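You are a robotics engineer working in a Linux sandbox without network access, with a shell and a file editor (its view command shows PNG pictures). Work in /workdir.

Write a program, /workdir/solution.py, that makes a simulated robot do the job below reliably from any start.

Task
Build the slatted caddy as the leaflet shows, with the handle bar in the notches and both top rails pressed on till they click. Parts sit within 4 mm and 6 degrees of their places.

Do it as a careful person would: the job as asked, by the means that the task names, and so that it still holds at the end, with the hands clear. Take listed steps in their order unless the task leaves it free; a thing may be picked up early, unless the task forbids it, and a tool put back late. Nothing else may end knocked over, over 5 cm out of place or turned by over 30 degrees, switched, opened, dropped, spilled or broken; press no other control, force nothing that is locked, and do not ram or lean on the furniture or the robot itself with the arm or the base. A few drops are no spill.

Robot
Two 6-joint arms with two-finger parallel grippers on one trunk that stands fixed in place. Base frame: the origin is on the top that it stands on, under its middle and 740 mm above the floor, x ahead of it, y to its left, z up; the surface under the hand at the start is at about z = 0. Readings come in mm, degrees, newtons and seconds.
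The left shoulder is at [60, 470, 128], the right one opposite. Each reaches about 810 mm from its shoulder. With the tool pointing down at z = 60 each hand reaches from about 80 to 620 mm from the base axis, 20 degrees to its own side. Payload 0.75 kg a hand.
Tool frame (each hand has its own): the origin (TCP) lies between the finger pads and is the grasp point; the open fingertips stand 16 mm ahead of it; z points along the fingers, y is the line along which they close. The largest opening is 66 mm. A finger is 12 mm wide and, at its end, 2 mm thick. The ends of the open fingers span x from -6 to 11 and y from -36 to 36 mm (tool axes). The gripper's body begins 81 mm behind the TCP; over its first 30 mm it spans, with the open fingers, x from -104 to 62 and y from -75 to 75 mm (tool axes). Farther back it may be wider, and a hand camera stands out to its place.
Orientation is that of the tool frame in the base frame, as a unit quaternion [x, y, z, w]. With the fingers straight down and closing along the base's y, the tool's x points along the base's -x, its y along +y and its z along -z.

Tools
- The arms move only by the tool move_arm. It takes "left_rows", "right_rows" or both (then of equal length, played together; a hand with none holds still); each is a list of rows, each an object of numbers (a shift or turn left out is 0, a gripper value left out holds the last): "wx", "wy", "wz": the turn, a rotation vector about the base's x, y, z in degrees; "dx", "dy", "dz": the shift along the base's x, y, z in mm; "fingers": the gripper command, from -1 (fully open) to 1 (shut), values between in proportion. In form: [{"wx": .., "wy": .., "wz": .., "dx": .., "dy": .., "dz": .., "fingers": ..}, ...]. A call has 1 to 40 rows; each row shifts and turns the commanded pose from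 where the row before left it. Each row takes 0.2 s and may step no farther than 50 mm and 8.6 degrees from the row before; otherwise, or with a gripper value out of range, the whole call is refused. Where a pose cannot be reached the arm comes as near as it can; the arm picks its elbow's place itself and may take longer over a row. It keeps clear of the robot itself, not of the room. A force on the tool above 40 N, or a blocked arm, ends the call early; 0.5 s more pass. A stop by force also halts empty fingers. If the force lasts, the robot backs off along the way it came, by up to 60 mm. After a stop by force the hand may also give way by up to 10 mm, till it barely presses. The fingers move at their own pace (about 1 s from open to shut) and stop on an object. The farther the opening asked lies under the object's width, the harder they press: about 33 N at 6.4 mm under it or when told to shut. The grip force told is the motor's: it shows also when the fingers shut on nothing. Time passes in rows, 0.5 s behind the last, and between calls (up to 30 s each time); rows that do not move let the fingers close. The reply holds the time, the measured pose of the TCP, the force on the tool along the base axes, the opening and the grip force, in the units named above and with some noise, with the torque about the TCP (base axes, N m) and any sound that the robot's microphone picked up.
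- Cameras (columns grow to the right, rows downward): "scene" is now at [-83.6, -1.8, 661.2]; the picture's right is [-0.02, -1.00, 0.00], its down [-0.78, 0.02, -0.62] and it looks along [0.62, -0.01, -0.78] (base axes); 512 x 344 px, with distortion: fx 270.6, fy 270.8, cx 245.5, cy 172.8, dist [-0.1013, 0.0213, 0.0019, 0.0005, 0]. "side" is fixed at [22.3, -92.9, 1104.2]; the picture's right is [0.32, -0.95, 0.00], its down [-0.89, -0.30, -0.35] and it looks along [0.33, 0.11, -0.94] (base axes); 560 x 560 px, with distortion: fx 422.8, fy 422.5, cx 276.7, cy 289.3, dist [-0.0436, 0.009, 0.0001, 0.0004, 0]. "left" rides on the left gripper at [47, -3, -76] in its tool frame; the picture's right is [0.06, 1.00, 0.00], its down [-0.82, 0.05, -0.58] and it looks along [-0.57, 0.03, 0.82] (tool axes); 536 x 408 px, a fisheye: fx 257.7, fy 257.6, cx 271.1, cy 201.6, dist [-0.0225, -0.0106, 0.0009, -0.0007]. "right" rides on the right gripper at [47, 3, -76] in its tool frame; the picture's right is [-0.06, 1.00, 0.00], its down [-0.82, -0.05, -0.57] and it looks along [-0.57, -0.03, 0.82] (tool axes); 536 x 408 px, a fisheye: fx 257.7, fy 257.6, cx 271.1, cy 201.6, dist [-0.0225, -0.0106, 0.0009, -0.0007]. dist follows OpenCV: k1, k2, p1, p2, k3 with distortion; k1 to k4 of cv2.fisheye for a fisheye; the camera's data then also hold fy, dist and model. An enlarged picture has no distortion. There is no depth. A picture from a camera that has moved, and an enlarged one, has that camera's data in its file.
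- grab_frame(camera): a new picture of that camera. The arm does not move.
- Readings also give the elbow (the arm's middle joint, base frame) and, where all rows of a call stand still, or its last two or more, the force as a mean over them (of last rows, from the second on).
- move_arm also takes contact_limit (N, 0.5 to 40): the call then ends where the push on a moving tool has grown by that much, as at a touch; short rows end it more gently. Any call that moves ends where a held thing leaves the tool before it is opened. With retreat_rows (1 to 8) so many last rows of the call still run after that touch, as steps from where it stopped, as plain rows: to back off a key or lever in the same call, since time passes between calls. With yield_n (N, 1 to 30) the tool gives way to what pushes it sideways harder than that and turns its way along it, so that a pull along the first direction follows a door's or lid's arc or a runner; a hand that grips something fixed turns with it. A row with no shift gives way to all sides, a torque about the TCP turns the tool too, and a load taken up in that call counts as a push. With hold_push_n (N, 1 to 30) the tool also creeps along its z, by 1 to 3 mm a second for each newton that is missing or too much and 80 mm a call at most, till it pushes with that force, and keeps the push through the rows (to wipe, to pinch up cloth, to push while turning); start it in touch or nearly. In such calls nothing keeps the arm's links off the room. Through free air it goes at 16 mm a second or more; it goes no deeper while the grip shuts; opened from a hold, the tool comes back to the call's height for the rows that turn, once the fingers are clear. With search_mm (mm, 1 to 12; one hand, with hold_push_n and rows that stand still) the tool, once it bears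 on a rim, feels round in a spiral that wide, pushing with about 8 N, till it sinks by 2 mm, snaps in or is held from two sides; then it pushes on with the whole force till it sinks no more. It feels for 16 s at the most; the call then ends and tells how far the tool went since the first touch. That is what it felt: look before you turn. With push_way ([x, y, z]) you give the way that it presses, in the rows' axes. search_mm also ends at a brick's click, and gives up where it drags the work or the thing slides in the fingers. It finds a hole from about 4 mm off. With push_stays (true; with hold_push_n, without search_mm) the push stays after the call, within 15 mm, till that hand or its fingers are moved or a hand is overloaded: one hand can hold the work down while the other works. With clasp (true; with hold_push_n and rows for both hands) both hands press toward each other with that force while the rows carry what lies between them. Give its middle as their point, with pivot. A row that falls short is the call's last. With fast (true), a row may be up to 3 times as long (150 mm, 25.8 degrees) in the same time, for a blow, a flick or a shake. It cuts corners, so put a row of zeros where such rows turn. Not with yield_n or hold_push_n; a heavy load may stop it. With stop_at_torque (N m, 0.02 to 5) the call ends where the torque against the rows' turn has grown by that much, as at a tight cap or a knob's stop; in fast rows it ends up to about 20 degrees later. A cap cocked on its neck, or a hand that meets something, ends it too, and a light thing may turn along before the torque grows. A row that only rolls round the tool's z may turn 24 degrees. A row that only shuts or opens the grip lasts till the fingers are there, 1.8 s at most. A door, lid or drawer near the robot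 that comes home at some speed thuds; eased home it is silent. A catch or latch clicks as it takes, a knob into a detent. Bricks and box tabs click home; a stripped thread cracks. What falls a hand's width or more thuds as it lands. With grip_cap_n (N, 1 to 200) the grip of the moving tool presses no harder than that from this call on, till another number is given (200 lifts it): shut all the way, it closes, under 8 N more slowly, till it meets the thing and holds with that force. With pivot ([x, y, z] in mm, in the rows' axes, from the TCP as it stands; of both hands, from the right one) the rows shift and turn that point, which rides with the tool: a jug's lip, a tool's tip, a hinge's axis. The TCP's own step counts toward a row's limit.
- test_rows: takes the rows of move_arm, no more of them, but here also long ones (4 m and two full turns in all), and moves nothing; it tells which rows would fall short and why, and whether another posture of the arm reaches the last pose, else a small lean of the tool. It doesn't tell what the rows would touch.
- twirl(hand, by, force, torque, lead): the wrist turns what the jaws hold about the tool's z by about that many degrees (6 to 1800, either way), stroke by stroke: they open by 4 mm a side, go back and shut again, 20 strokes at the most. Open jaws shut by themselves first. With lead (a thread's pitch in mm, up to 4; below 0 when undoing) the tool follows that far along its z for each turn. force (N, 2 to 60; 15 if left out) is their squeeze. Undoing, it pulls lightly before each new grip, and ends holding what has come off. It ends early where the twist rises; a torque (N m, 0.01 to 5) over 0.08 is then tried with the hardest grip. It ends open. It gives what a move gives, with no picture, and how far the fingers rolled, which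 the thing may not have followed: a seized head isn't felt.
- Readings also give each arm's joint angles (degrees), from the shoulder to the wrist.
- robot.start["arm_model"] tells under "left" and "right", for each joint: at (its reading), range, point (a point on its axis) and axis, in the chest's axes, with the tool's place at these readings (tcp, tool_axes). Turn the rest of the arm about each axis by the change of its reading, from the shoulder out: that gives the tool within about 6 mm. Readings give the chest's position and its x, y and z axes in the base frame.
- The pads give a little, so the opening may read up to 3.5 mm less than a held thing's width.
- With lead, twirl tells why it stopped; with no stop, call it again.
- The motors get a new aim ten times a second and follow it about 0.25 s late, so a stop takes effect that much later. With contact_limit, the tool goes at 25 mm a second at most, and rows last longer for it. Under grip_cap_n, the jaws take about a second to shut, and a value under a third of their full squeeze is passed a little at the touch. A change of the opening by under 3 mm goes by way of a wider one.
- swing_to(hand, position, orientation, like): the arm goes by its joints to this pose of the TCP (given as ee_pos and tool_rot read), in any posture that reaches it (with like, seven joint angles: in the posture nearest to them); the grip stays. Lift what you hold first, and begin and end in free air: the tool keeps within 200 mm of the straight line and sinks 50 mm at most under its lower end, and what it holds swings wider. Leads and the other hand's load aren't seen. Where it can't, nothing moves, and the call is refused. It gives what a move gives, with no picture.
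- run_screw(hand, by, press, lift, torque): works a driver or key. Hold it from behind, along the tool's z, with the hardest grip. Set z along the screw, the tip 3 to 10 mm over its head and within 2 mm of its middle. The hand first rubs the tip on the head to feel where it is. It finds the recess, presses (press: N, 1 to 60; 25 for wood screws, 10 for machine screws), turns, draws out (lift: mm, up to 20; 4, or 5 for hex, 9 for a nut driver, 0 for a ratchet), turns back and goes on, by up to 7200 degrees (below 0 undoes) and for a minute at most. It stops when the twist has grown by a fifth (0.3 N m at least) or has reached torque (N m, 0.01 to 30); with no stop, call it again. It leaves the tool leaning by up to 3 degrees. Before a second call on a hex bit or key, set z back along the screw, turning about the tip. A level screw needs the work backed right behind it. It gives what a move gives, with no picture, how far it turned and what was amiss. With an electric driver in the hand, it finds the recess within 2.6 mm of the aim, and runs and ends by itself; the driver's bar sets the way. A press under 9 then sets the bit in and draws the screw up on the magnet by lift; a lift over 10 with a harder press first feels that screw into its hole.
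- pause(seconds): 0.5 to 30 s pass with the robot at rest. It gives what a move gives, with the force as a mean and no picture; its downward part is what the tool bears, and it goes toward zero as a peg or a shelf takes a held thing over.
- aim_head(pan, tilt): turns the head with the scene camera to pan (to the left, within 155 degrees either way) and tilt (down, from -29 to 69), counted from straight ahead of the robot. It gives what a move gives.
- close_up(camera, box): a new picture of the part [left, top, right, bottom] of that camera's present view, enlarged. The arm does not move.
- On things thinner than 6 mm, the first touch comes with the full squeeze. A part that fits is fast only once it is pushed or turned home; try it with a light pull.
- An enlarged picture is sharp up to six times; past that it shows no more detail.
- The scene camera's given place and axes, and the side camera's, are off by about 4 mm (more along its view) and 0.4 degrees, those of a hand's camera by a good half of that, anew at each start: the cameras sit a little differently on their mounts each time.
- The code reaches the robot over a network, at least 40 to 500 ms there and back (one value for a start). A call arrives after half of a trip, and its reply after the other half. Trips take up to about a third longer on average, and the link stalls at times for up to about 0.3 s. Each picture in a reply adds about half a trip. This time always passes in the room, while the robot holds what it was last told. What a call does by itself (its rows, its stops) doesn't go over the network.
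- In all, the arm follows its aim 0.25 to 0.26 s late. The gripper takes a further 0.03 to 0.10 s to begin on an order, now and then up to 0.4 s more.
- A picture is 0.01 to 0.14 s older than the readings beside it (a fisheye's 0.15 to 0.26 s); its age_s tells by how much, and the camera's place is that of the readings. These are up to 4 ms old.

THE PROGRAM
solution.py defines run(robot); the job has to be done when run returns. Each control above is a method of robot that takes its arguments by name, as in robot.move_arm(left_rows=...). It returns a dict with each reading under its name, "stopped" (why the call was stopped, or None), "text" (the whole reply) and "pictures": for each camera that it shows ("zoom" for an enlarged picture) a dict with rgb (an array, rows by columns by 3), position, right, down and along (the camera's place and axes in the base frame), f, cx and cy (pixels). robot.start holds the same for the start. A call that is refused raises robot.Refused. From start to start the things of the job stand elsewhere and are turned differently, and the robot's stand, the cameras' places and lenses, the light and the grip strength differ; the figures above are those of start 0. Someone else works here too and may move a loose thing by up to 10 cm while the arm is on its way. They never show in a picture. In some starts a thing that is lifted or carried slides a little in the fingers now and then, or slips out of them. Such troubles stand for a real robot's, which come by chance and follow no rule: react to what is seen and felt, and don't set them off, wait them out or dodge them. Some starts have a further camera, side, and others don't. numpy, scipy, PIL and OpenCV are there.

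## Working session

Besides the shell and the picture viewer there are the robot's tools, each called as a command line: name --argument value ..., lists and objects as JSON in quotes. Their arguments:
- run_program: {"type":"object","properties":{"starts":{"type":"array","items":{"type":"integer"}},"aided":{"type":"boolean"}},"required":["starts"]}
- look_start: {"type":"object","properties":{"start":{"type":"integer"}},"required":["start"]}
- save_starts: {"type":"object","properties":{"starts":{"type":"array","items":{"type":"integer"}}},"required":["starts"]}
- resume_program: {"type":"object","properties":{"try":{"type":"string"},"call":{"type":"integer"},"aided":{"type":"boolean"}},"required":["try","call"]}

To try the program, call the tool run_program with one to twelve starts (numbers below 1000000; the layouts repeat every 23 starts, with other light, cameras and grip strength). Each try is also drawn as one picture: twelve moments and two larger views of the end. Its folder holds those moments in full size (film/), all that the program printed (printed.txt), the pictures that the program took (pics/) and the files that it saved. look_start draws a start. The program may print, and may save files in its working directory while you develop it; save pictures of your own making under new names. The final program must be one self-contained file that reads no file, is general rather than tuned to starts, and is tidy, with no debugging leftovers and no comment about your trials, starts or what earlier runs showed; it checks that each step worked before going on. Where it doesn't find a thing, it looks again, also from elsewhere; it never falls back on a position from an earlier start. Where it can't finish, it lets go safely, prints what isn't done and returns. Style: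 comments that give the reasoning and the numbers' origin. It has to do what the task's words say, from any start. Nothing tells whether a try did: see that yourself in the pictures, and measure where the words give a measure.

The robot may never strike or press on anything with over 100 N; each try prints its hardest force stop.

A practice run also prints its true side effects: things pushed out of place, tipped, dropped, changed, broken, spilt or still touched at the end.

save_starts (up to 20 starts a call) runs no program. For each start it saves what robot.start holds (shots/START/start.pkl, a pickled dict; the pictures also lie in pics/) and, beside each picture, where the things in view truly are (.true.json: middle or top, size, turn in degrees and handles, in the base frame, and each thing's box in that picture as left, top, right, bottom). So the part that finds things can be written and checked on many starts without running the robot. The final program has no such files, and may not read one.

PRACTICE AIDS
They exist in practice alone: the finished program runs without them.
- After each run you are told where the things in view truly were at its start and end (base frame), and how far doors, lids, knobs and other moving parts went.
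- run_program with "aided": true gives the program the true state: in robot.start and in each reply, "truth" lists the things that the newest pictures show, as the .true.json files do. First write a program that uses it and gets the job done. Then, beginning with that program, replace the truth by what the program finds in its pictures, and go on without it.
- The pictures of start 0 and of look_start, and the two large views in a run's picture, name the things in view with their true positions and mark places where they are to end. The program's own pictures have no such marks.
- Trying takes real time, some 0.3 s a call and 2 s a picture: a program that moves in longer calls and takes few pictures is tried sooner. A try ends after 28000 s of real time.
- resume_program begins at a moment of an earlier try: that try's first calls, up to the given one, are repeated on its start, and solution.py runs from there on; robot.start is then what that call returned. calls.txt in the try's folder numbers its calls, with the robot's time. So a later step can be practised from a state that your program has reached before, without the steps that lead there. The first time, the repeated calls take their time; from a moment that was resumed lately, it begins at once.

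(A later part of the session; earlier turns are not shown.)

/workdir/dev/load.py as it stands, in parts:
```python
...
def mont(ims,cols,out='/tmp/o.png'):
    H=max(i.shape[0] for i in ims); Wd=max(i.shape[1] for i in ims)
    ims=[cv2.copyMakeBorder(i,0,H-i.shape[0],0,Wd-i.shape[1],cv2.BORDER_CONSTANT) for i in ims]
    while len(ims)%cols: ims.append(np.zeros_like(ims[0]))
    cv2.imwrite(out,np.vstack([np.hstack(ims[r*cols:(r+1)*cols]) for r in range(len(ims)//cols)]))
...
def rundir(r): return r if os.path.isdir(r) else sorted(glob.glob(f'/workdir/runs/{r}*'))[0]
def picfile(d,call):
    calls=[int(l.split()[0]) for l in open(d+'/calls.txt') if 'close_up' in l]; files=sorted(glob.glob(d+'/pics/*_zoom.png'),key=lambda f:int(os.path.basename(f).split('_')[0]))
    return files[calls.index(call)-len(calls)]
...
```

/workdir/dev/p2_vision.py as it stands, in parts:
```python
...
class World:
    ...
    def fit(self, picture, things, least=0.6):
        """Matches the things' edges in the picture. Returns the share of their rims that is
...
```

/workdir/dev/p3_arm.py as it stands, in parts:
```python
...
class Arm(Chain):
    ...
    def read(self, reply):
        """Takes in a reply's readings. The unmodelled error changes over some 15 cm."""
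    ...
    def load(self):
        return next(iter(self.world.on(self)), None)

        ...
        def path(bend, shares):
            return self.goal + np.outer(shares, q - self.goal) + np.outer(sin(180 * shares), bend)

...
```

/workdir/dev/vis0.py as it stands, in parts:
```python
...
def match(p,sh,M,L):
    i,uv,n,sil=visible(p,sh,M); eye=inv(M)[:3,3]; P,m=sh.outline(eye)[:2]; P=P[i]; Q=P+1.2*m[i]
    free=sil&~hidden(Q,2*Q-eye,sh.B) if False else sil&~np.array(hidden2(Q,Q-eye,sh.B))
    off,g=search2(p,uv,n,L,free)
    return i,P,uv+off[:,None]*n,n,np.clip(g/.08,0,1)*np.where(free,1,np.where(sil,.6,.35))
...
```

```bash
cd /workdir; sed -n '/^\[5[6-9] /,/^\[110 /p' runs/018_start41/dbg.txt | cut -c1-200 | head -50; echo; sed -n '/^\[180 /,/^\[195 /p' runs/018_start60/dbg.txt | cut -c1-200; echo;  sed -n '/^\[31[0-9] /,/^\[326 /p' runs/018_start24/dbg.txt | cut -c1-200; ls runs/018_start34/film runs/018_start34/pics | head -20; tail -5 runs/018_start41/calls.txt | cut -c1-200
```

```text
[56 107s] down [ 1.9 -0.3  3.1  0.  -0.5 -0.3] [0.3 2.  1.7] None
[60 111s]    fit41 left basex1 0.99 d=0.8/0.2
[60 111s]    fit42 scene basex1 0.98 d=0.4/0.0
[60 111s]    fit43 left long slatx1 0.99 d=0.6/0.2
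[60 111s]    fit44 scene long slatx1 1.00 d=0.0/0.1
[60 111s] SEATED long slat [-0.2 -0.4 -0.3  0.2  0.1 -0.1] 0.9945483180345054
[60 111s] checkpoint
[62 111s] PLAN long slat left [-48.    0.   12.5] [ 0.  0. -1.] [  0.  -62.   38.5] [83.4 40.  63.   0.3 75.9 46.5]
[65 120s]    fit45 left long slatx3 1.00 d=0.4/0.2
[67 122s]    fit46 left long slatx3 1.00 d=0.5/0.2
[68 125s] grip miss [-0.9  0.3  0.4  0.  -0.2 -0.3] [ 0.4 -1.   0.6]
[69 126s] opening 10.7 [ 0.4 -1.   1.6]
[71 129s]    fit47 left long slatx1 1.00 d=0.6/0.4
[71 129s] in hand [-1.2  0.2  0.5  0.1  0.2 -0.3] 10.7
[74 135s]    fit48 left basex2 0.98 d=0.8/0.2
[74 135s]    fit49 scene basex2 0.97 d=0.1/0.0
[74 135s]    fit50 left long slatx1 1.00 d=0.2/0.1
[74 135s]    fit51 scene long slatx1 1.00 d=0.5/0.1
[74 135s] above [ -0.9   2.9 124.1   0.5   0.3   0.2] mouth 90.0
[77 138s]    fit52 left basex2 0.98 d=0.2/0.0
[77 138s]    fit53 scene basex2 0.96 d=0.2/0.0
[77 138s]    fit54 left long slatx1 1.00 d=0.1/0.1
[77 138s]    fit55 scene long slatx1 1.00 d=0.2/0.0
[79 142s] hover [ 1.5 -1.8 97.8 -0.5 -0.3  0.2] [ 0.1  0.1 95.3 -0.3 -0.3  0.3] [-0.2  0.2 -0.1  0.1  0.  -0.3]
[80 148s] pushed [ 0.2  0.3 85.7 -0.4 -0.3 -0.2] [ 0.5 -2.1  0. ]
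[84 152s]    fit56 left basex2 0.99 d=0.1/0.1
[84 152s]    fit57 scene basex2 0.96 d=0.2/0.0
[84 152s]    fit58 left long slatx1 0.83 d=0.1/0.1
[84 152s]    fit59 scene long slatx1 1.00 d=0.1/0.0
[88 158s] hover [ 0.6  1.2 93.2  0.3  0.3 -0.2] [-0.8 -0.4 89.8  0.2  0.5 -0.1] [-0.2  0.2 -0.2  0.1 -0.  -0.3]
[89 164s] pushed [-0.9  0.5 87.6  0.3  0.3 -0.2] [-0.5  0.4 -1.5]
[93 168s]    fit60 left basex2 0.99 d=0.5/0.1
[93 168s]    fit61 scene basex2 0.97 d=0.1/0.1
[93 168s]    fit62 left long slatx1 1.00 d=0.1/0.1
[93 168s]    fit63 scene long slatx1 1.00 d=0.2/0.0
[96 173s] hover [ 0.6  0.5 99.6  0.  -0.4  0.3] [-0.5 -0.1 93.8  0.  -0.1 -0.1] [-0.3  0.2 -0.2  0.1  0.  -0.2]
[97 179s] pushed [ 0.5 -1.2 85.8 -0.4 -0.7 -0.4] [ 1.1 -4.2  1.6]
[101 183s]    fit64 left basex2 0.98 d=0.4/0.1
[101 183s]    fit65 scene basex2 0.97 d=0.1/0.0
[101 183s]    fit66 left long slatx1 1.00 d=0.2/0.3
[101 183s]    fit67 scene long slatx1 0.99 d=0.2/0.0
[105 189s] hover [ 0.9 -0.3 98.1 -0.2 -0.7  0.1] [-0.9  0.9 92.3  0.4  0.4  0.2] [-0.3  0.2 -0.5  0.  -0.3 -0.3]
[106 195s] pushed [-1.7  2.3 84.5  0.7  0.4 -0.2] [-0.  -0.4 -1. ]
[109 197s]    fit68 left basex2 0.98 d=1.9/0.5
[109 197s]    fit69 scene basex2 0.97 d=0.5/0.0
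[109 197s]    fit70 left long slatx1 1.00 d=0.2/0.3
[109 197s]    fit71 scene long slatx1 0.00 d=0.0/0.0
[109 197s] entered? [ 1.6 -0.2 79.3  0.2  0.4  0.3] [-0.3  0.2 -0.2  0.  -0.  -0.3]
[110 203s] down [ 1.7 -0.1  1.  -0.4 -0.2 -0.4] [-0.6  1.2  1.6] None

[180 335s]    fit121 left basex5 0.99 d=0.3/0.1
[180 335s]    fit122 scene basex5 0.99 d=0.2/0.1
[180 335s]    fit123 left long slatx1 1.00 d=0.1/0.2
[180 335s]    fit124 scene long slatx1 1.00 d=0.1/0.1
[180 335s] entered? [-1.2  0.3 34.3 -0.8  0.4 -0.2] [ 0.   0.2 -0.5 -0.4 -0.1 -0.3]
[181 340s] down [-1.4  0.2  4.5  0.1  0.5 -0.4] [-1.2  1.9  1.4] None
[185 344s]    fit125 left basex5 1.00 d=0.2/0.1
[185 344s]    fit126 scene basex5 0.99 d=0.1/0.0
[185 344s]    fit127 left long slatx1 1.00 d=0.1/0.1
[185 344s]    fit128 scene long slatx1 0.98 d=0.1/0.2
[189 351s] hover [-2.1 -0.6 52.6  0.1  0.6  0. ] [ 0.5  0.4 47.9  0.1 -0.  -0.1] [-0.   0.2 -0.5 -0.5 -0.2 -0.3]
[190 357s] pushed [-1.5  0.6 40.5 -0.3  0.6 -0.2] [0.2 1.  0.2]
[194 360s]    fit129 left basex5 1.00 d=0.1/0.1
[194 360s]    fit130 scene basex5 0.99 d=0.1/0.0
[194 360s]    fit131 left long slatx1 1.00 d=0.0/0.1
[194 360s]    fit132 scene long slatx1 1.00 d=0.2/0.3
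[197 366s] hover [-0.9  0.6 52.1 -0.3  0.   0.2] [-0.1  0.5 51.1  0.1  0.1 -0.2] [ 0.   0.2 -0.3 -0.5  0.  -0.3]
[198 372s] pushed [-1.3 -0.  36.8  0.1  0.2 -0.5] [-0.   0.5 -0.1]
[201 374s]    fit133 left basex5 0.99 d=0.2/0.0
[201 374s]    fit134 scene basex5 0.99 d=0.1/0.0
[201 374s]    fit135 left long slatx1 1.00 d=0.1/0.1
[201 374s]    fit136 scene long slatx1 1.00 d=0.3/0.5
[201 374s] entered? [-1.4 -0.2 32.2 -0.   0.9 -0.5] [-0.1  0.3 -0.6 -0.6 -0.5 -0.3]
[202 378s] down [-0.6 -0.4  0.1  0.1  0.2 -0.3] [ 0. -1.  1.] None
[206 382s]    fit137 left basex5 0.99 d=0.3/0.0
[206 382s]    fit138 scene basex5 0.99 d=0.2/0.0
[206 382s]    fit139 left long slatx1 1.00 d=0.7/0.4
[206 382s]    fit140 scene long slatx1 0.98 d=0.1/0.3
[206 382s] SEATED long slat [ 0.6  0.  -0.3 -0.3  0.3 -0.3] 0.9876474283565709
[206 382s] checkpoint
[207 382s] PLAN long slat left [35.   0.  12.5] [-0.2 -0.  -1. ] [ 0.  62.  83.5] [84.7 31.9 69.9 -8.1 68.8 25.8]
[210 387s]    fit141 left long slatx1 1.00 d=0.2/0.1
[212 390s]    fit142 left long slatx1 1.00 d=0.3/0.2
[215 395s] grip miss [-0.3  0.6 -0.  -0.   0.2  0.1] [0.4 0.1 0.9]
[216 396s] opening 11.1 [ 0.3 -0.3  1. ]
[218 399s]    fit143 left long slatx1 1.00 d=0.3/0.6
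[218 399s] in hand [ 0.1  0.2 -0.2 -0.3  0.2 -0.3] 11.1
[221 404s]    fit144 left basex6 0.98 d=0.5/0.1
[221 404s]    fit145 scene basex6 0.99 d=0.2/0.0
[221 404s]    fit146 left long slatx1 1.00 d=0.1/0.1
[221 404s]    fit147 scene long slatx1 0.99 d=0.2/0.1
[221 404s] above [ 0.7 -1.2 80.  -0.4 -0.6 -0.1] mouth 45.0
[224 407s]    fit148 left basex6 0.98 d=0.5/0.1
[224 407s]    fit149 scene basex6 0.99 d=0.1/0.1
[224 407s]    fit150 left long slatx1 0.97 d=0.1/0.1
[224 407s]    fit151 scene long slatx1 0.99 d=0.0/0.1
[228 414s] hover [-0.5  0.3 49.5  0.   0.2 -0. ] [ 1.6 -0.2 49.2 -0.4  0.   0.2] [-0.1  0.1 -0.2 -0.4  0.3 -0.3]
[229 420s] pushed [ 0.9  0.3 37.2 -0.6  0.3 -0.4] [0.3 0.3 0.2]
[232 422s]    fit152 left basex6 0.99 d=0.4/0.0
[232 422s]    fit153 scene basex6 1.00 d=0.2/0.0
[232 422s]    fit154 left long slatx1 0.94 d=0.3/0.6
[232 422s]    fit155 scene long slatx1 0.99 d=0.2/0.0
[232 422s] entered? [-0.3  0.4 32.7 -0.5  1.  -0.2] [-0.2  0.2 -0.4 -0.5 -0.3 -0.3]
[233 426s] down [-1.7  0.2 -0.2  0.1  0.2 -0.4] [-0.3  0.6  1. ] None
[237 430s]    fit156 left basex6 0.98 d=0.6/0.1
[237 430s]    fit157 scene basex6 1.00 d=0.1/0.0
[237 430s]    fit158 left long slatx1 1.00 d=0.5/0.4
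[237 430s]    fit159 scene long slatx1 0.98 d=0.4/0.2
[237 430s] SEATED long slat [-0.7  0.2 -0.5  0.1  0.2 -0.4] 0.9890500818110431
[237 430s] checkpoint
[238 430s] PLAN notched slat right [-22.    0.   12.5] [ 0.1  0.  -1. ] [-100.     0.    83.5] [  55.5   13.3   98.9    4.6   73.2 -153.9]
[243 446s]    fit160 right notched slatx2 1.00 d=0.8/0.2
[245 448s]    fit161 right notched slatx2 1.00 d=0.8/0.1
[246 451s] grip miss [-0.3  0.  -0.3  0.2 -0.1 -0.1] [-0.1  0.3  1. ]
[247 452s] opening 11.6 [0.3 0.7 1.8]
[249 455s]    fit162 right notched slatx1 1.00 d=0.3/0.4
[249 455s] in hand [-0.6 -0.  -0.5 -0.   0.4  0. ] 11.6
[253 471s]    fit163 right basex7 0.97 d=1.5/0.3
[253 471s]    fit164 scene basex7 0.99 d=0.5/0.0
[253 471s]    fit165 right notched slatx1 0.98 d=0.0/0.1
[253 471s]    fit166 scene notched slatx1 1.00 d=1.2/0.2
[253 471s] above [-0.3  0.4 80.1  0.3 -0.6  0.2] mouth 45.0
[256 474s]    fit167 right basex7 0.98 d=0.5/0.1
[256 474s]    fit168 scene basex7 0.99 d=0.3/0.1
[256 474s]    fit169 right notched slatx1 0.94 d=0.2/0.3
[256 474s]    fit170 scene notched slatx1 1.00 d=0.4/0.2
[258 478s] hover [-1.   0.2 51.3  0.   0.6 -0.3] [ 0.4  0.1 49.9 -0.1  0.4 -0. ] [ 0.9  0.  -0.7 -0.2  0.5  0. ]
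[259 485s] pushed [-0.3 -0.4 37.1  0.   0.6  0.3] [-0.2 -0.8  0.2]
[262 486s]    fit171 right basex7 0.97 d=0.1/0.0
[262 486s]    fit172 scene basex7 0.99 d=0.2/0.0
[262 486s]    fit173 right notched slatx1 0.93 d=0.1/0.2
[262 486s]    fit174 scene notched slatx1 1.00 d=0.2/0.2
[262 486s] entered? [-0.9 -0.3 32.   0.1  0.7  0.2] [ 1.   0.1 -0.8 -0.2  0.5  0. ]
[263 490s] down [-1.5 -0.3  0.2 -0.1  0.5  0.2] [0.3 0.1 1. ] None
[267 494s]    fit175 right basex7 0.98 d=0.8/0.1
[267 494s]    fit176 scene basex7 0.99 d=0.2/0.0
[267 494s]    fit177 right notched slatx1 0.98 d=1.2/0.2
[267 494s]    fit178 scene notched slatx1 0.99 d=0.4/0.3
[267 494s] SEATED notched slat [-1.2 -0.2 -0.5  0.1 -0.   0.1] 0.9845394470582844
[267 494s] checkpoint
[269 494s] PLAN notched slat right [-22.    0.   12.5] [ 0.  0. -1.] [100.    0.   83.5] [80.8 27.8 76.   1.8 76.  52.2]
[273 512s]    fit179 right notched slatx1 1.00 d=0.6/0.1
[275 514s]    fit180 right notched slatx1 1.00 d=0.6/0.0
[278 520s] grip miss [ 0.9  0.5  0.2  0.3 -0.   0.1] [0.7 0.3 0.8]
[279 521s] opening 11.4 [0.9 0.8 1. ]
[281 524s]    fit181 right notched slatx1 1.00 d=0.3/0.5
[281 524s] in hand [ 0.5 -0.   0.4  0.1  0.2  0.1] 11.4
[284 531s]    fit182 right basex8 0.96 d=0.5/0.2
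[284 531s]    fit183 scene basex8 0.99 d=0.2/0.0
[284 531s]    fit184 right notched slatx1 0.99 d=0.0/0.1
[284 531s]    fit185 scene notched slatx1 1.00 d=0.1/0.0
[284 531s] above [-3.3 -0.8 79.6  0.   0.4  0. ] mouth 45.0
[287 535s]    fit186 right basex8 1.00 d=0.4/0.1
[287 535s]    fit187 scene basex8 1.00 d=0.3/0.1
[287 535s]    fit188 right notched slatx1 0.99 d=0.0/0.1
[287 535s]    fit189 scene notched slatx1 1.00 d=0.1/0.0
[291 542s] hover [-0.6  0.2 48.9 -0.  -0.   0.6] [-0.1  0.8 48.1  0.3  0.  -0.1] [ 0.3 -0.   0.1  0.1  0.4  0.1]
[292 548s] pushed [ 1.9  1.1 40.   0.5 -0.2  0.1] [-0.2 -0.3  3.4]
[296 551s]    fit190 right basex8 0.99 d=0.6/0.1
[296 551s]    fit191 scene basex8 0.99 d=0.3/0.0
[296 551s]    fit192 right notched slatx1 1.00 d=0.5/1.0
[296 551s]    fit193 scene notched slatx1 1.00 d=0.1/0.0
[300 558s] hover [ 0.6  0.6 54.9  0.3 -1.4 -0.1] [ 0.7  0.3 47.1 -0.2 -0.1 -0.2] [ 0.2 -0.1 -0.3  0.1 -0.5  0.1]
[301 564s] pushed [ 1.8 -0.2 35.8 -0.   0.  -0.1] [-0.2  0.6  0.4]
[304 566s]    fit194 right basex8 0.99 d=0.4/0.1
[304 566s]    fit195 scene basex8 1.00 d=0.1/0.0
[304 566s]    fit196 right notched slatx1 1.00 d=0.0/0.2
[304 566s]    fit197 scene notched slatx1 0.00 d=0.0/0.0
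[304 566s] entered? [ 1.5 -0.4 32.3  0.1 -0.3  0. ] [ 0.2 -0.1 -0.4  0.1 -0.7  0.1]
[305 571s] down [ 1.1  0.9  1.   0.4 -0.2  0.2] [-0.1  0.2  1.1] None
[309 575s]    fit198 right basex8 0.98 d=0.3/0.1
[309 575s]    fit199 scene basex8 0.99 d=0.1/0.0
[309 575s]    fit200 right notched slatx1 0.97 d=0.8/0.3
[309 575s]    fit201 scene notched slatx1 0.81 d=0.1/0.2
[309 575s]    fit202 right notched slatx1 0.98 d=1.7/0.5
[309 575s]    fit203 scene notched slatx1 0.99 d=0.6/1.2
[309 575s] SEATED notched slat [-0.1 -0.2 -1.2 -1.5  0.6  0.1] 0.9820360578883421
[309 575s] checkpoint
[310 575s] test left hand would fall short: row 9, 10 (row 9: the arm would meet the other arm; short by 99.0 mm and 10.0 degrees; no clear posture reaches the last p
[310 575s] PLAN handle bar left [50.   0.  11.2] [-0.1 -0.  -1. ] [ 0.   0.  97.5] [77.6 28.  73.4 -4.8 74.5 17.5]
[315 592s]    fit204 left handle barx1 1.00 d=1.3/0.2
[317 595s]    fit205 left handle barx1 1.00 d=0.2/0.1
[320 600s] grip miss [ 0.1  0.2  0.6 -0.3 -0.2 -0.1] [ 0.3 -0.3  1.1]
[321 601s] opening 27.0 [-0.1 -0.1  1.3]
[323 604s]    fit206 left handle barx1 1.00 d=0.1/0.1
[323 604s] in hand [-0.8  0.1  0.1  0.  -0.4 -0.1] 27.0
[326 609s]    fit207 left basex9 0.99 d=0.2/0.0
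[326 609s]    fit208 scene basex9 0.99 d=0.1/0.0
[326 609s]    fit209 left handle barx1 0.89 d=0.2/0.2
[326 609s]    fit210 scene handle barx1 0.99 d=0.4/0.2
[326 609s] above [ 1.5 -3.6 50.3 -0.3 -0.5  0.4] mouth 17.0
[329 612s]    fit211 left basex9 0.99 d=0.4/0.1
[329 612s]    fit212 scene basex9 0.98 d=0.1/0.0
[329 612s]    fit213 left handle barx1 0.88 d=0.2/0.2
[329 612s]    fit214 scene handle barx1 0.99 d=0.2/0.2
[330 615s] hover [-0.8  0.9 24.1  0.2  0.2  0. ] [-0.4  0.3 20.6 -0.1  0.2 -0.2] [-0.   0.  -0.2  0.  -0.1 -0.1]
[331 621s] pushed [-0.3  1.6  8.6 -0.2  0.2 -0.3] [0.5 0.1 0.6]
[334 623s]    fit215 left basex9 1.00 d=0.3/0.0
[334 623s]    fit216 scene basex9 0.98 d=0.0/0.0
[334 623s]    fit217 left handle barx1 0.89 d=0.1/0.1
[334 623s]    fit218 scene handle barx1 1.00 d=0.1/0.0
[334 623s] entered? [ 0.1  1.3  4.3 -0.1  0.2 -0.3] [ 0.   0.  -0.1  0.   0.  -0.1]
[335 626s] down [ 0.6  1.6  0.9  0.2  0.3 -0.2] [-0.1 -0.6  0.6] None
[339 630s]    fit219 left basex9 0.99 d=0.5/0.1
[339 630s]    fit220 scene basex9 0.98 d=0.1/0.0
[339 630s]    fit221 left handle barx1 0.99 d=1.4/0.3
[339 630s]    fit222 scene handle barx1 0.97 d=0.3/0.1
[339 630s] SEATED handle bar [ 0.2  1.2 -0.9 -0.2 -0.1 -0.2] 0.977093552430472
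[339 630s] checkpoint
[340 630s] PLAN top rail right [ 0.   0.  11.5] [ 0.  0. -1.] [-103.     0.   113.5] [  58.2    4.4  105.     1.7   70.5 -150.1]
[345 646s]    fit223 right top railx1 1.00 d=0.4/0.1
[347 648s]    fit224 right top railx1 1.00 d=0.5/0.1
[353 657s] grip miss [-0.7 -0.5  0.3 -0.3 -0.1 -0.4] [0.6 0.3 0.1]
[354 658s] opening 39.4 [0.4 0.  1.6]
[356 661s]    fit225 right top railx1 1.00 d=0.3/0.5
[356 661s] in hand [-0.7 -0.   0.4 -0.3  0.  -0.3] 39.4
[360 673s]    fit226 right basex10 0.99 d=0.4/0.1
[360 673s]    fit227 scene basex10 0.97 d=0.4/0.0
[360 673s]    fit228 right top railx1 1.00 d=0.0/0.1
[360 673s]    fit229 scene top railx1 0.99 d=0.0/0.0
[360 673s] above [-0.1  0.5 45.5  0.5 -0.2 -0.2] mouth 13.0
[363 676s]    fit230 right basex10 0.98 d=0.9/0.0
[363 676s]    fit231 scene basex10 0.98 d=0.6/0.0
[363 676s]    fit232 right top railx1 1.00 d=0.0/0.0
[363 676s]    fit233 scene top railx1 0.96 d=0.3/0.1
[367 683s] hover [-1.4 -0.8 19.  -0.1  0.4  0.2] [-0.1  0.7 17.5 -0.  -0.2 -0. ] [ 0.1 -0.   0.2 -0.4 -0.1 -0.3]
[368 689s] pushed [-0.6 -0.8  7.2 -0.6  0.1  0. ] [-1.6 -1.   3.8]
[371 691s]    fit234 right basex10 1.00 d=0.3/0.1
[371 691s]    fit235 scene basex10 0.97 d=0.3/0.0
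[371 691s]    fit236 right top railx1 1.00 d=0.0/0.1
[371 691s]    fit237 scene top railx1 1.00 d=0.2/0.0
[371 691s] entered? [-0.8 -0.6  5.9 -0.5  0.   0. ] [ 0.  -0.   0.2 -0.4 -0.2 -0.3]
[372 694s] down [-0.6 -0.3  1.6 -0.3  0.6  0.3] [-0.1 -1.8  4.9] None
[373 695s] TEXT move_arm ['heard: snap']
[374 697s] pressed [-0.6 -0.2  0.6 -0.4  0.8  0.3] [-2.9 -6.1 15.3]
[379 702s]    fit238 right basex10 0.94 d=0.7/0.1
[379 702s]    fit239 scene basex10 0.98 d=0.4/0.0
[379 702s]    fit240 right top railx1 1.00 d=1.0/0.3
[379 702s]    fit241 scene top railx1 1.00 d=0.1/0.0
[379 702s] SEATED top rail [-0.2  0.1  0.7  0.1 -0.1  0.2] 0.9985015425399657
[379 702s] checkpoint
[381 702s] PLAN top rail right [ 0.   0.  12.2] [-0.1 -0.  -1. ] [103.    0.  113.5] [80.9 27.6 70.6 -3.1 78.  53.3]
[386 723s]    fit242 right top railx1 1.00 d=1.1/0.1
[388 725s]    fit243 right top railx1 1.00 d=0.4/0.0
[389 728s] grip miss [-0.5  0.5  0.8 -0.2  0.   0.1] [0.4 0.  0.8]
[390 729s] opening 39.4 [1.1 0.1 2.3]
[392 732s]    fit244 right top railx1 1.00 d=0.3/0.2
[392 732s] in hand [ 0.2 -0.1  0.4  0.1  0.1  0. ] 39.4
[396 742s]    fit245 right basex11 0.97 d=0.8/0.1
[396 742s]    fit246 scene basex11 0.98 d=0.4/0.0
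[396 742s]    fit247 right top railx1 1.00 d=0.0/0.1
[396 742s]    fit248 scene top railx1 0.98 d=0.2/0.0
[396 742s] above [-1.   1.1 46.1  0.3 -0.1 -0.2] mouth 13.0
[399 746s]    fit249 right basex11 1.00 d=0.3/0.1
[399 746s]    fit250 scene basex11 0.96 d=0.2/0.0
[399 746s]    fit251 right top railx1 1.00 d=0.0/0.1
[399 746s]    fit252 scene top railx1 0.87 d=0.4/0.0
[402 751s] hover [ 0.1  0.8 17.2 -0.  -0.1 -0. ] [ 0.  -0.5 16.   0.1  0.2  0.1] [-0.  -0.1  0.3  0.3  0.  -0. ]
[403 757s] pushed [-1.6 -2.3 11.9 -0.6  0.8  0.7] [-0.2 -2.   8.3]
[407 760s]    fit253 right basex11 1.00 d=0.2/0.2
[407 760s]    fit254 scene basex11 0.97 d=0.3/0.0
[407 760s]    fit255 right top railx1 1.00 d=0.1/0.1
[407 760s]    fit256 scene top railx1 0.87 d=0.1/0.0
[408 763s] hover [-1.  -0.2 19.8 -0.2  0.4  0.1] [-0.  -0.4 18.9 -0.3  0.2  0. ] [-0.  -0.1  0.3  0.3  0.1 -0. ]
[409 769s] pushed [-0.2  0.8  3.4 -0.3 -0.3  0.1] [-0.5  0.9 -0.6]
[412 770s]    fit257 right basex11 1.00 d=0.2/0.0
[412 770s]    fit258 scene basex11 0.96 d=0.1/0.0
[412 770s]    fit259 right top railx1 1.00 d=0.2/0.7
[412 770s]    fit260 scene top railx1 1.00 d=0.1/0.0
[412 770s] entered? [-0.5  0.7  2.8 -0.4  0.5  0.1] [-0.2 -0.1  0.4  0.3 -0.6 -0. ]
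[413 773s] down [-0.6  0.   1.7 -0.   0.1  0. ] [ 0.  -0.1  1.8] None
[414 775s] TEXT move_arm ['heard: snap']
[417 779s] pressed [-0.1 -0.   0.2 -0.7  0.6  0.1] [-1.5 -5.1 16.8]
[422 784s]    fit261 right basex11 0.99 d=0.6/0.1
[422 784s]    fit262 scene basex11 0.98 d=0.1/0.0
[422 784s]    fit263 right top railx1 1.00 d=0.9/0.2
[422 784s]    fit264 scene top railx1 1.00 d=0.0/0.1
[422 784s] SEATED top rail [-0.   0.2  0.7 -0.1  0.  -0. ] 1.0
[426 796s]    fit265 scene basex12 0.98 d=0.0/0.0
[426 796s]    fit266 scene long slatx1 1.00 d=0.0/0.0
[426 796s] SEATED long slat [-1.3  0.4 -1.   0.4  0.2 -0.2] 1.0
[426 796s]    fit267 scene long slatx1 0.96 d=0.0/0.0
[426 796s] SEATED long slat [ 0.2 -0.1 -0.6 -0.5  0.2 -0.3] 0.9557906020101509
[426 796s]    fit268 scene long slatx1 0.00 d=0.0/0.0
[426 796s] SEATED long slat [-0.6  0.3 -1.  -0.3  0.1  0.1] nan
[426 796s]    fit269 scene long slatx1 1.00 d=0.0/0.0
[426 796s] SEATED long slat [ 1.5 -0.7 -0.  -0.5  0.1 -0. ] 1.0
[426 796s]    fit270 scene notched slatx1 0.99 d=0.0/0.0
[426 796s] SEATED notched slat [-1.2 -0.1 -0.4  0.1 -0.2  0. ] 0.9852389182187123
[426 796s]    fit271 scene notched slatx1 0.00 d=0.0/0.0
[426 796s] SEATED notched slat [-0.4 -0.4 -1.2 -2.1  0.6 -0. ] nan
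[426 796s]    fit272 scene end slatx1 0.00 d=0.0/0.0
[426 796s] SEATED end slat [ 0.8 -0.1 -0.3  0.8  0.  -0.1] nan
[426 796s]    fit273 scene end slatx1 0.00 d=0.0/0.0
[426 796s] SEATED end slat [ 0.3  0.  -1.3  0.1  0.2  0.5] nan
[426 796s]    fit274 scene top railx1 0.99 d=0.0/0.1
[426 796s] SEATED top rail [-0.   0.2  0.7  0.  -0.  -0. ] 0.9894261616640937
[426 796s]    fit275 scene top railx1 1.00 d=0.1/0.1
[426 796s] SEATED top rail [-0.2  0.1  0.7  0.4 -0.1  0.2] 0.9976925988846022
[426 796s]    fit276 scene handle barx1 0.88 d=0.0/0.1
[426 796s]    fit277 scene handle barx1 0.88 d=0.3/0.8
[426 796s] SEATED handle bar [ 0.3  1.3 -1.3 -0.8  0.1 -0.2] 0.8782655856591159
[427 796s] survey [('leaflet', [500.0, -132.0, 0.0], -3), ('base', [204.0, -67.0, 1.0], 118), ('long holder', [234.0, 179.0, -0.0], 91), ('end holder', [278.0, -321.0, -0.0], -91)] lost []

[312 576s]    fit212 right top railx1 1.00 d=0.8/0.2
[314 578s]    fit213 right top railx1 1.00 d=0.3/0.1
[315 580s] grip miss [-0.3 -0.8  1.6  0.  -0.  -0.2] [0.2 0.4 1.1]
[316 582s] opening 39.1 [-0.   0.6  1.9]
[318 584s]    fit214 right top railx1 0.32 d=0.0/0.0
[318 584s]    fit215 right top railx1 1.00 d=8.9/22.5
[318 584s] in hand [ 4.2 -0.5  9.4  0.8 22.5  0.9] 39.3
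[321 593s]    fit216 right basex10 1.00 d=2.2/0.3
[321 593s]    fit217 scene basex10 0.98 d=0.3/0.0
[321 593s]    fit218 right top railx1 1.00 d=0.2/0.6
[321 593s]    fit219 scene top railx1 1.00 d=0.4/0.1
[321 593s] above [ 1.8 -2.1 42.9  0.3 -1.2  0.8] mouth 13.0
[324 596s]    fit220 right basex10 0.98 d=0.6/0.1
[324 596s]    fit221 scene basex10 0.98 d=0.3/0.1
[324 596s]    fit222 right top railx1 1.00 d=0.1/0.2
[324 596s]    fit223 scene top railx1 0.99 d=0.3/0.0
[325 599s] hover [-2.   0.  22.   0.2  0.5 -0.2] [ 0.   0.2 16.9 -0.3  0.1 -0.1] [ 3.4 -0.6  8.5  1.3 22.9  0.8]
[326 605s] pushed [ 0.7  0.7  2.8 -0.1 -0.1 -0.1] [-0.2  1.5 -0.1]
runs/018_start34/film:
00_0s.png
01_17s.png
02_43s.png
03_62s.png
04_81s.png
05_105s.png
06_138s.png
07_163s.png
08_197s.png
09_234s.png
10_299s.png
11_335s.png

runs/018_start34/pics:
000_left.json
000_left.png
000_right.json
000_right.png
000_scene.json
268 464.8 s close_up
269 467.8 s aim_head
270 467.9 s close_up
271 470.1 s aim_head
272 470.2 s close_up
```

```bash
cd /workdir; python - <<'EOF'
exec(open('/workdir/dev/load.py').read())
ims=[]
for r,calls in (('018_start34',[144]),('018_start41',[])):
    d=rundir(r)
    for c in calls: ims.append(cv2.imread(picfile(d,c)))
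    fs=sorted(glob.glob(d+'/pics/*_zoom.png'),key=lambda f:int(os.path.basename(f).split('_')[0])); ims.append(cv2.resize(cv2.imread(fs[-1]),None,fx=1.6,fy=1.6,interpolation=cv2.INTER_CUBIC))
mont(ims[1:],2)
EOF
grep -v "  fit" runs/018_start41/dbg.txt | grep -A6 "^\[219 " | cut -c1-200; grep "^22[5-8] " runs/018_start41/calls.txt; grep '"call": 145' runs/018_start34/mv.txt | cut -c1-60;  grep '"call": 147' runs/018_start34/mv.txt
```

```text
[219 407s] PLAN long slat left [35.   0.  12.5] [-0.2 -0.  -1. ] [  0.  -62.   83.5] [85.6 32.8 67.8 -8.9 70.  50.8]
[226 422s] grip miss [-0.3 -0.   0.3 -0.   0.   0.2] [ 0.9 -0.5  0.7]
[227 423s] opening 10.9 [ 0.2 -0.6  0.5]
[228 426s] TROUBLE the long slat has slipped out of the fingers
[228 426s] checkpoint
[233 439s] SEATED long slat [-0.8  0.1 -0.6  0.   0.  -0.3] 0.9806599605554959
[233 439s] SEATED long slat [ 0.5 -0.6 -0.9  0.1 -0.3  0.1] 0.9999999999999999
225 418.9 s move_arm
226 421.5 s move_arm
227 422.7 s move_arm
228 425.7 s move_arm
{"call": 145, "side": "right", "n": 45, "dt": 6.699999999999
{"call": 147, "side": "right", "n": 25, "dt": 6.5, "q0": [53.114838031334216, 20.22902788498125, 64.93051228029888, 1.6543813638057097, 91.95314727884261, 71.28929124768506], "aim0": [53.26212236526317, 20.37165050221435, 64.6582432626614, 1.5888167242890017, 91.92065981129, 71.77358357921526], "want": [-25.0, -25.0, 105.0, 0.0, 100.0, 0.0], "q": [-26.919352380460726, -24.023193849074612, 101.80295400738859, 1.394373330158544, 101.97614544868689, -1.6689507965422998], "aim": [-25.351352646112826, -25.450729882019306, 104.90937107303145, -0.03528096417509776, 100.00355976040454, -0.5192371105742334], "f": [1.72, -0.35, 1.15], "stop": null, "fn": "travel"}
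```

View /tmp/o.png

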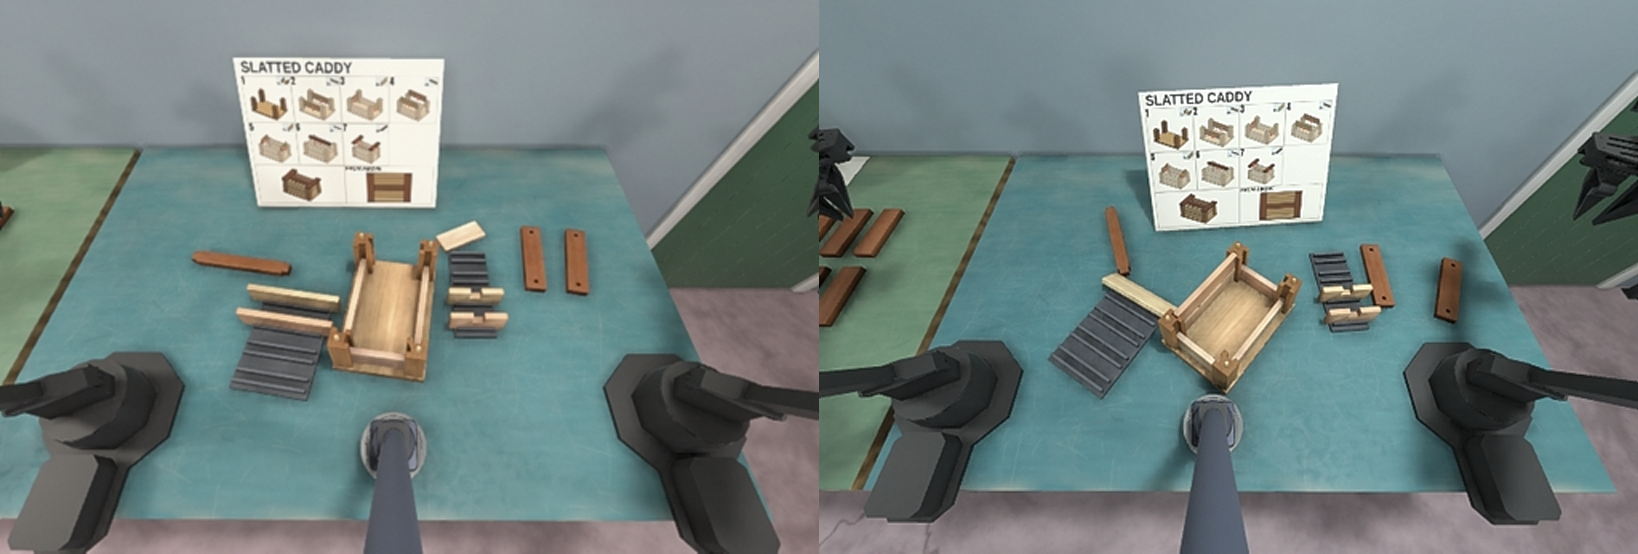

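```bash
cd /workdir; cat > dev/ev.py <<'EOF'
# events: big in-hand changes, troubles, big jumps of things
import re,sys,glob
for d in sorted(sum([glob.glob('/workdir/runs/'+a+'*') for a in sys.argv[1:]],[])):
    print(d.split('/')[-1]); t0=0; prev=''; kind=''; n=0
    for l in open(d+'/dbg.txt'):
        m=re.match(r'\[(\d+) (\d+)s\] (.*)',l)
        if not m: continue
        c,t,s=int(m[1]),int(m[2]),m[3]
        if s.startswith('opening'): t0=t; n+=1
        f=re.match(r'\s+fit(\d+) (\w+) (.*x\d+) ([\d.]+) d=([\d.]+)/([\d.]+)',s)
        if f and f[3].endswith('x1') and 'base' not in f[3] and (float(f[5])>4 or float(f[6])>4) and t0 and not prev.startswith(('down','pressed','check','SEATED','PLAN','TROUBLE')): print(f'   {c} grip{n} +{t-t0}s fit{f[1]} {f[2]} {f[3]} {f[4]} d={f[5]}/{f[6]} after {prev[:12]}')
        if re.match('TROUBLE|Traceback|RECOVER|PUT',s) or 'thud' in s: print(f'   {c} grip{n} +{t-t0}s {s[:150]}')
        if not f and not s.startswith(('TEXT','test')): prev=s
EOF
python dev/ev.py 017_start26 017_start34 018
```

```text
017_start26
017_start34
   327 grip11 +37s TROUBLE no hand can take the top rail to its place
   337 grip11 +49s TROUBLE no hand can take the top rail to its place
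   344 grip11 +49s TROUBLE no hand can take the top rail to its place
   351 grip11 +49s TROUBLE no hand can take the top rail to its place
018_start24
   258 grip9 +27s fit179 right notched slatx1 0.91 d=2.3/5.6 after pushed [-2.1
   318 grip11 +2s fit215 right top railx1 1.00 d=8.9/22.5 after opening 39.1
018_start34
   115 grip4 +26s fit80 right end slatx1 0.89 d=1.6/14.9 after pushed [-1.8
   145 grip5 +10s TEXT move_arm ['heard: thud', 'stopped in row 27 (right hand): the held thing left the tool; the commanded pose is now the measured one']
   145 grip5 +10s TROUBLE the right arm was held up (stopped in row 27 (right hand): the held thing left the tool; the commanded pose is now the measured one)
   147 grip5 +17s TROUBLE the right arm was held up (None)
   161 grip5 +31s TROUBLE can't see the end slat
   175 grip5 +46s TROUBLE can't see the end slat
018_start41
   132 grip4 +7s fit84 right end slatx1 0.99 d=5.4/4.9 after in hand [-1.
   143 grip4 +25s fit94 right end slatx1 0.94 d=1.8/5.2 after pushed [-1.5
   228 grip7 +3s TROUBLE the long slat has slipped out of the fingers
   246 grip7 +26s TROUBLE can't see the long slat
   259 grip7 +37s TROUBLE can't see the long slat
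   272 grip7 +47s TROUBLE can't see the long slat
018_start51
018_start60
018_start67
   238 grip8 +3s fit149 right notched slatx1 1.00 d=2.1/4.2 after opening 11.4
   268 grip9 +3s fit169 right notched slatx1 0.98 d=10.6/6.2 after opening 11.5
   281 grip9 +25s fit186 right notched slatx1 0.89 d=0.5/10.0 after pushed [-0.4
```

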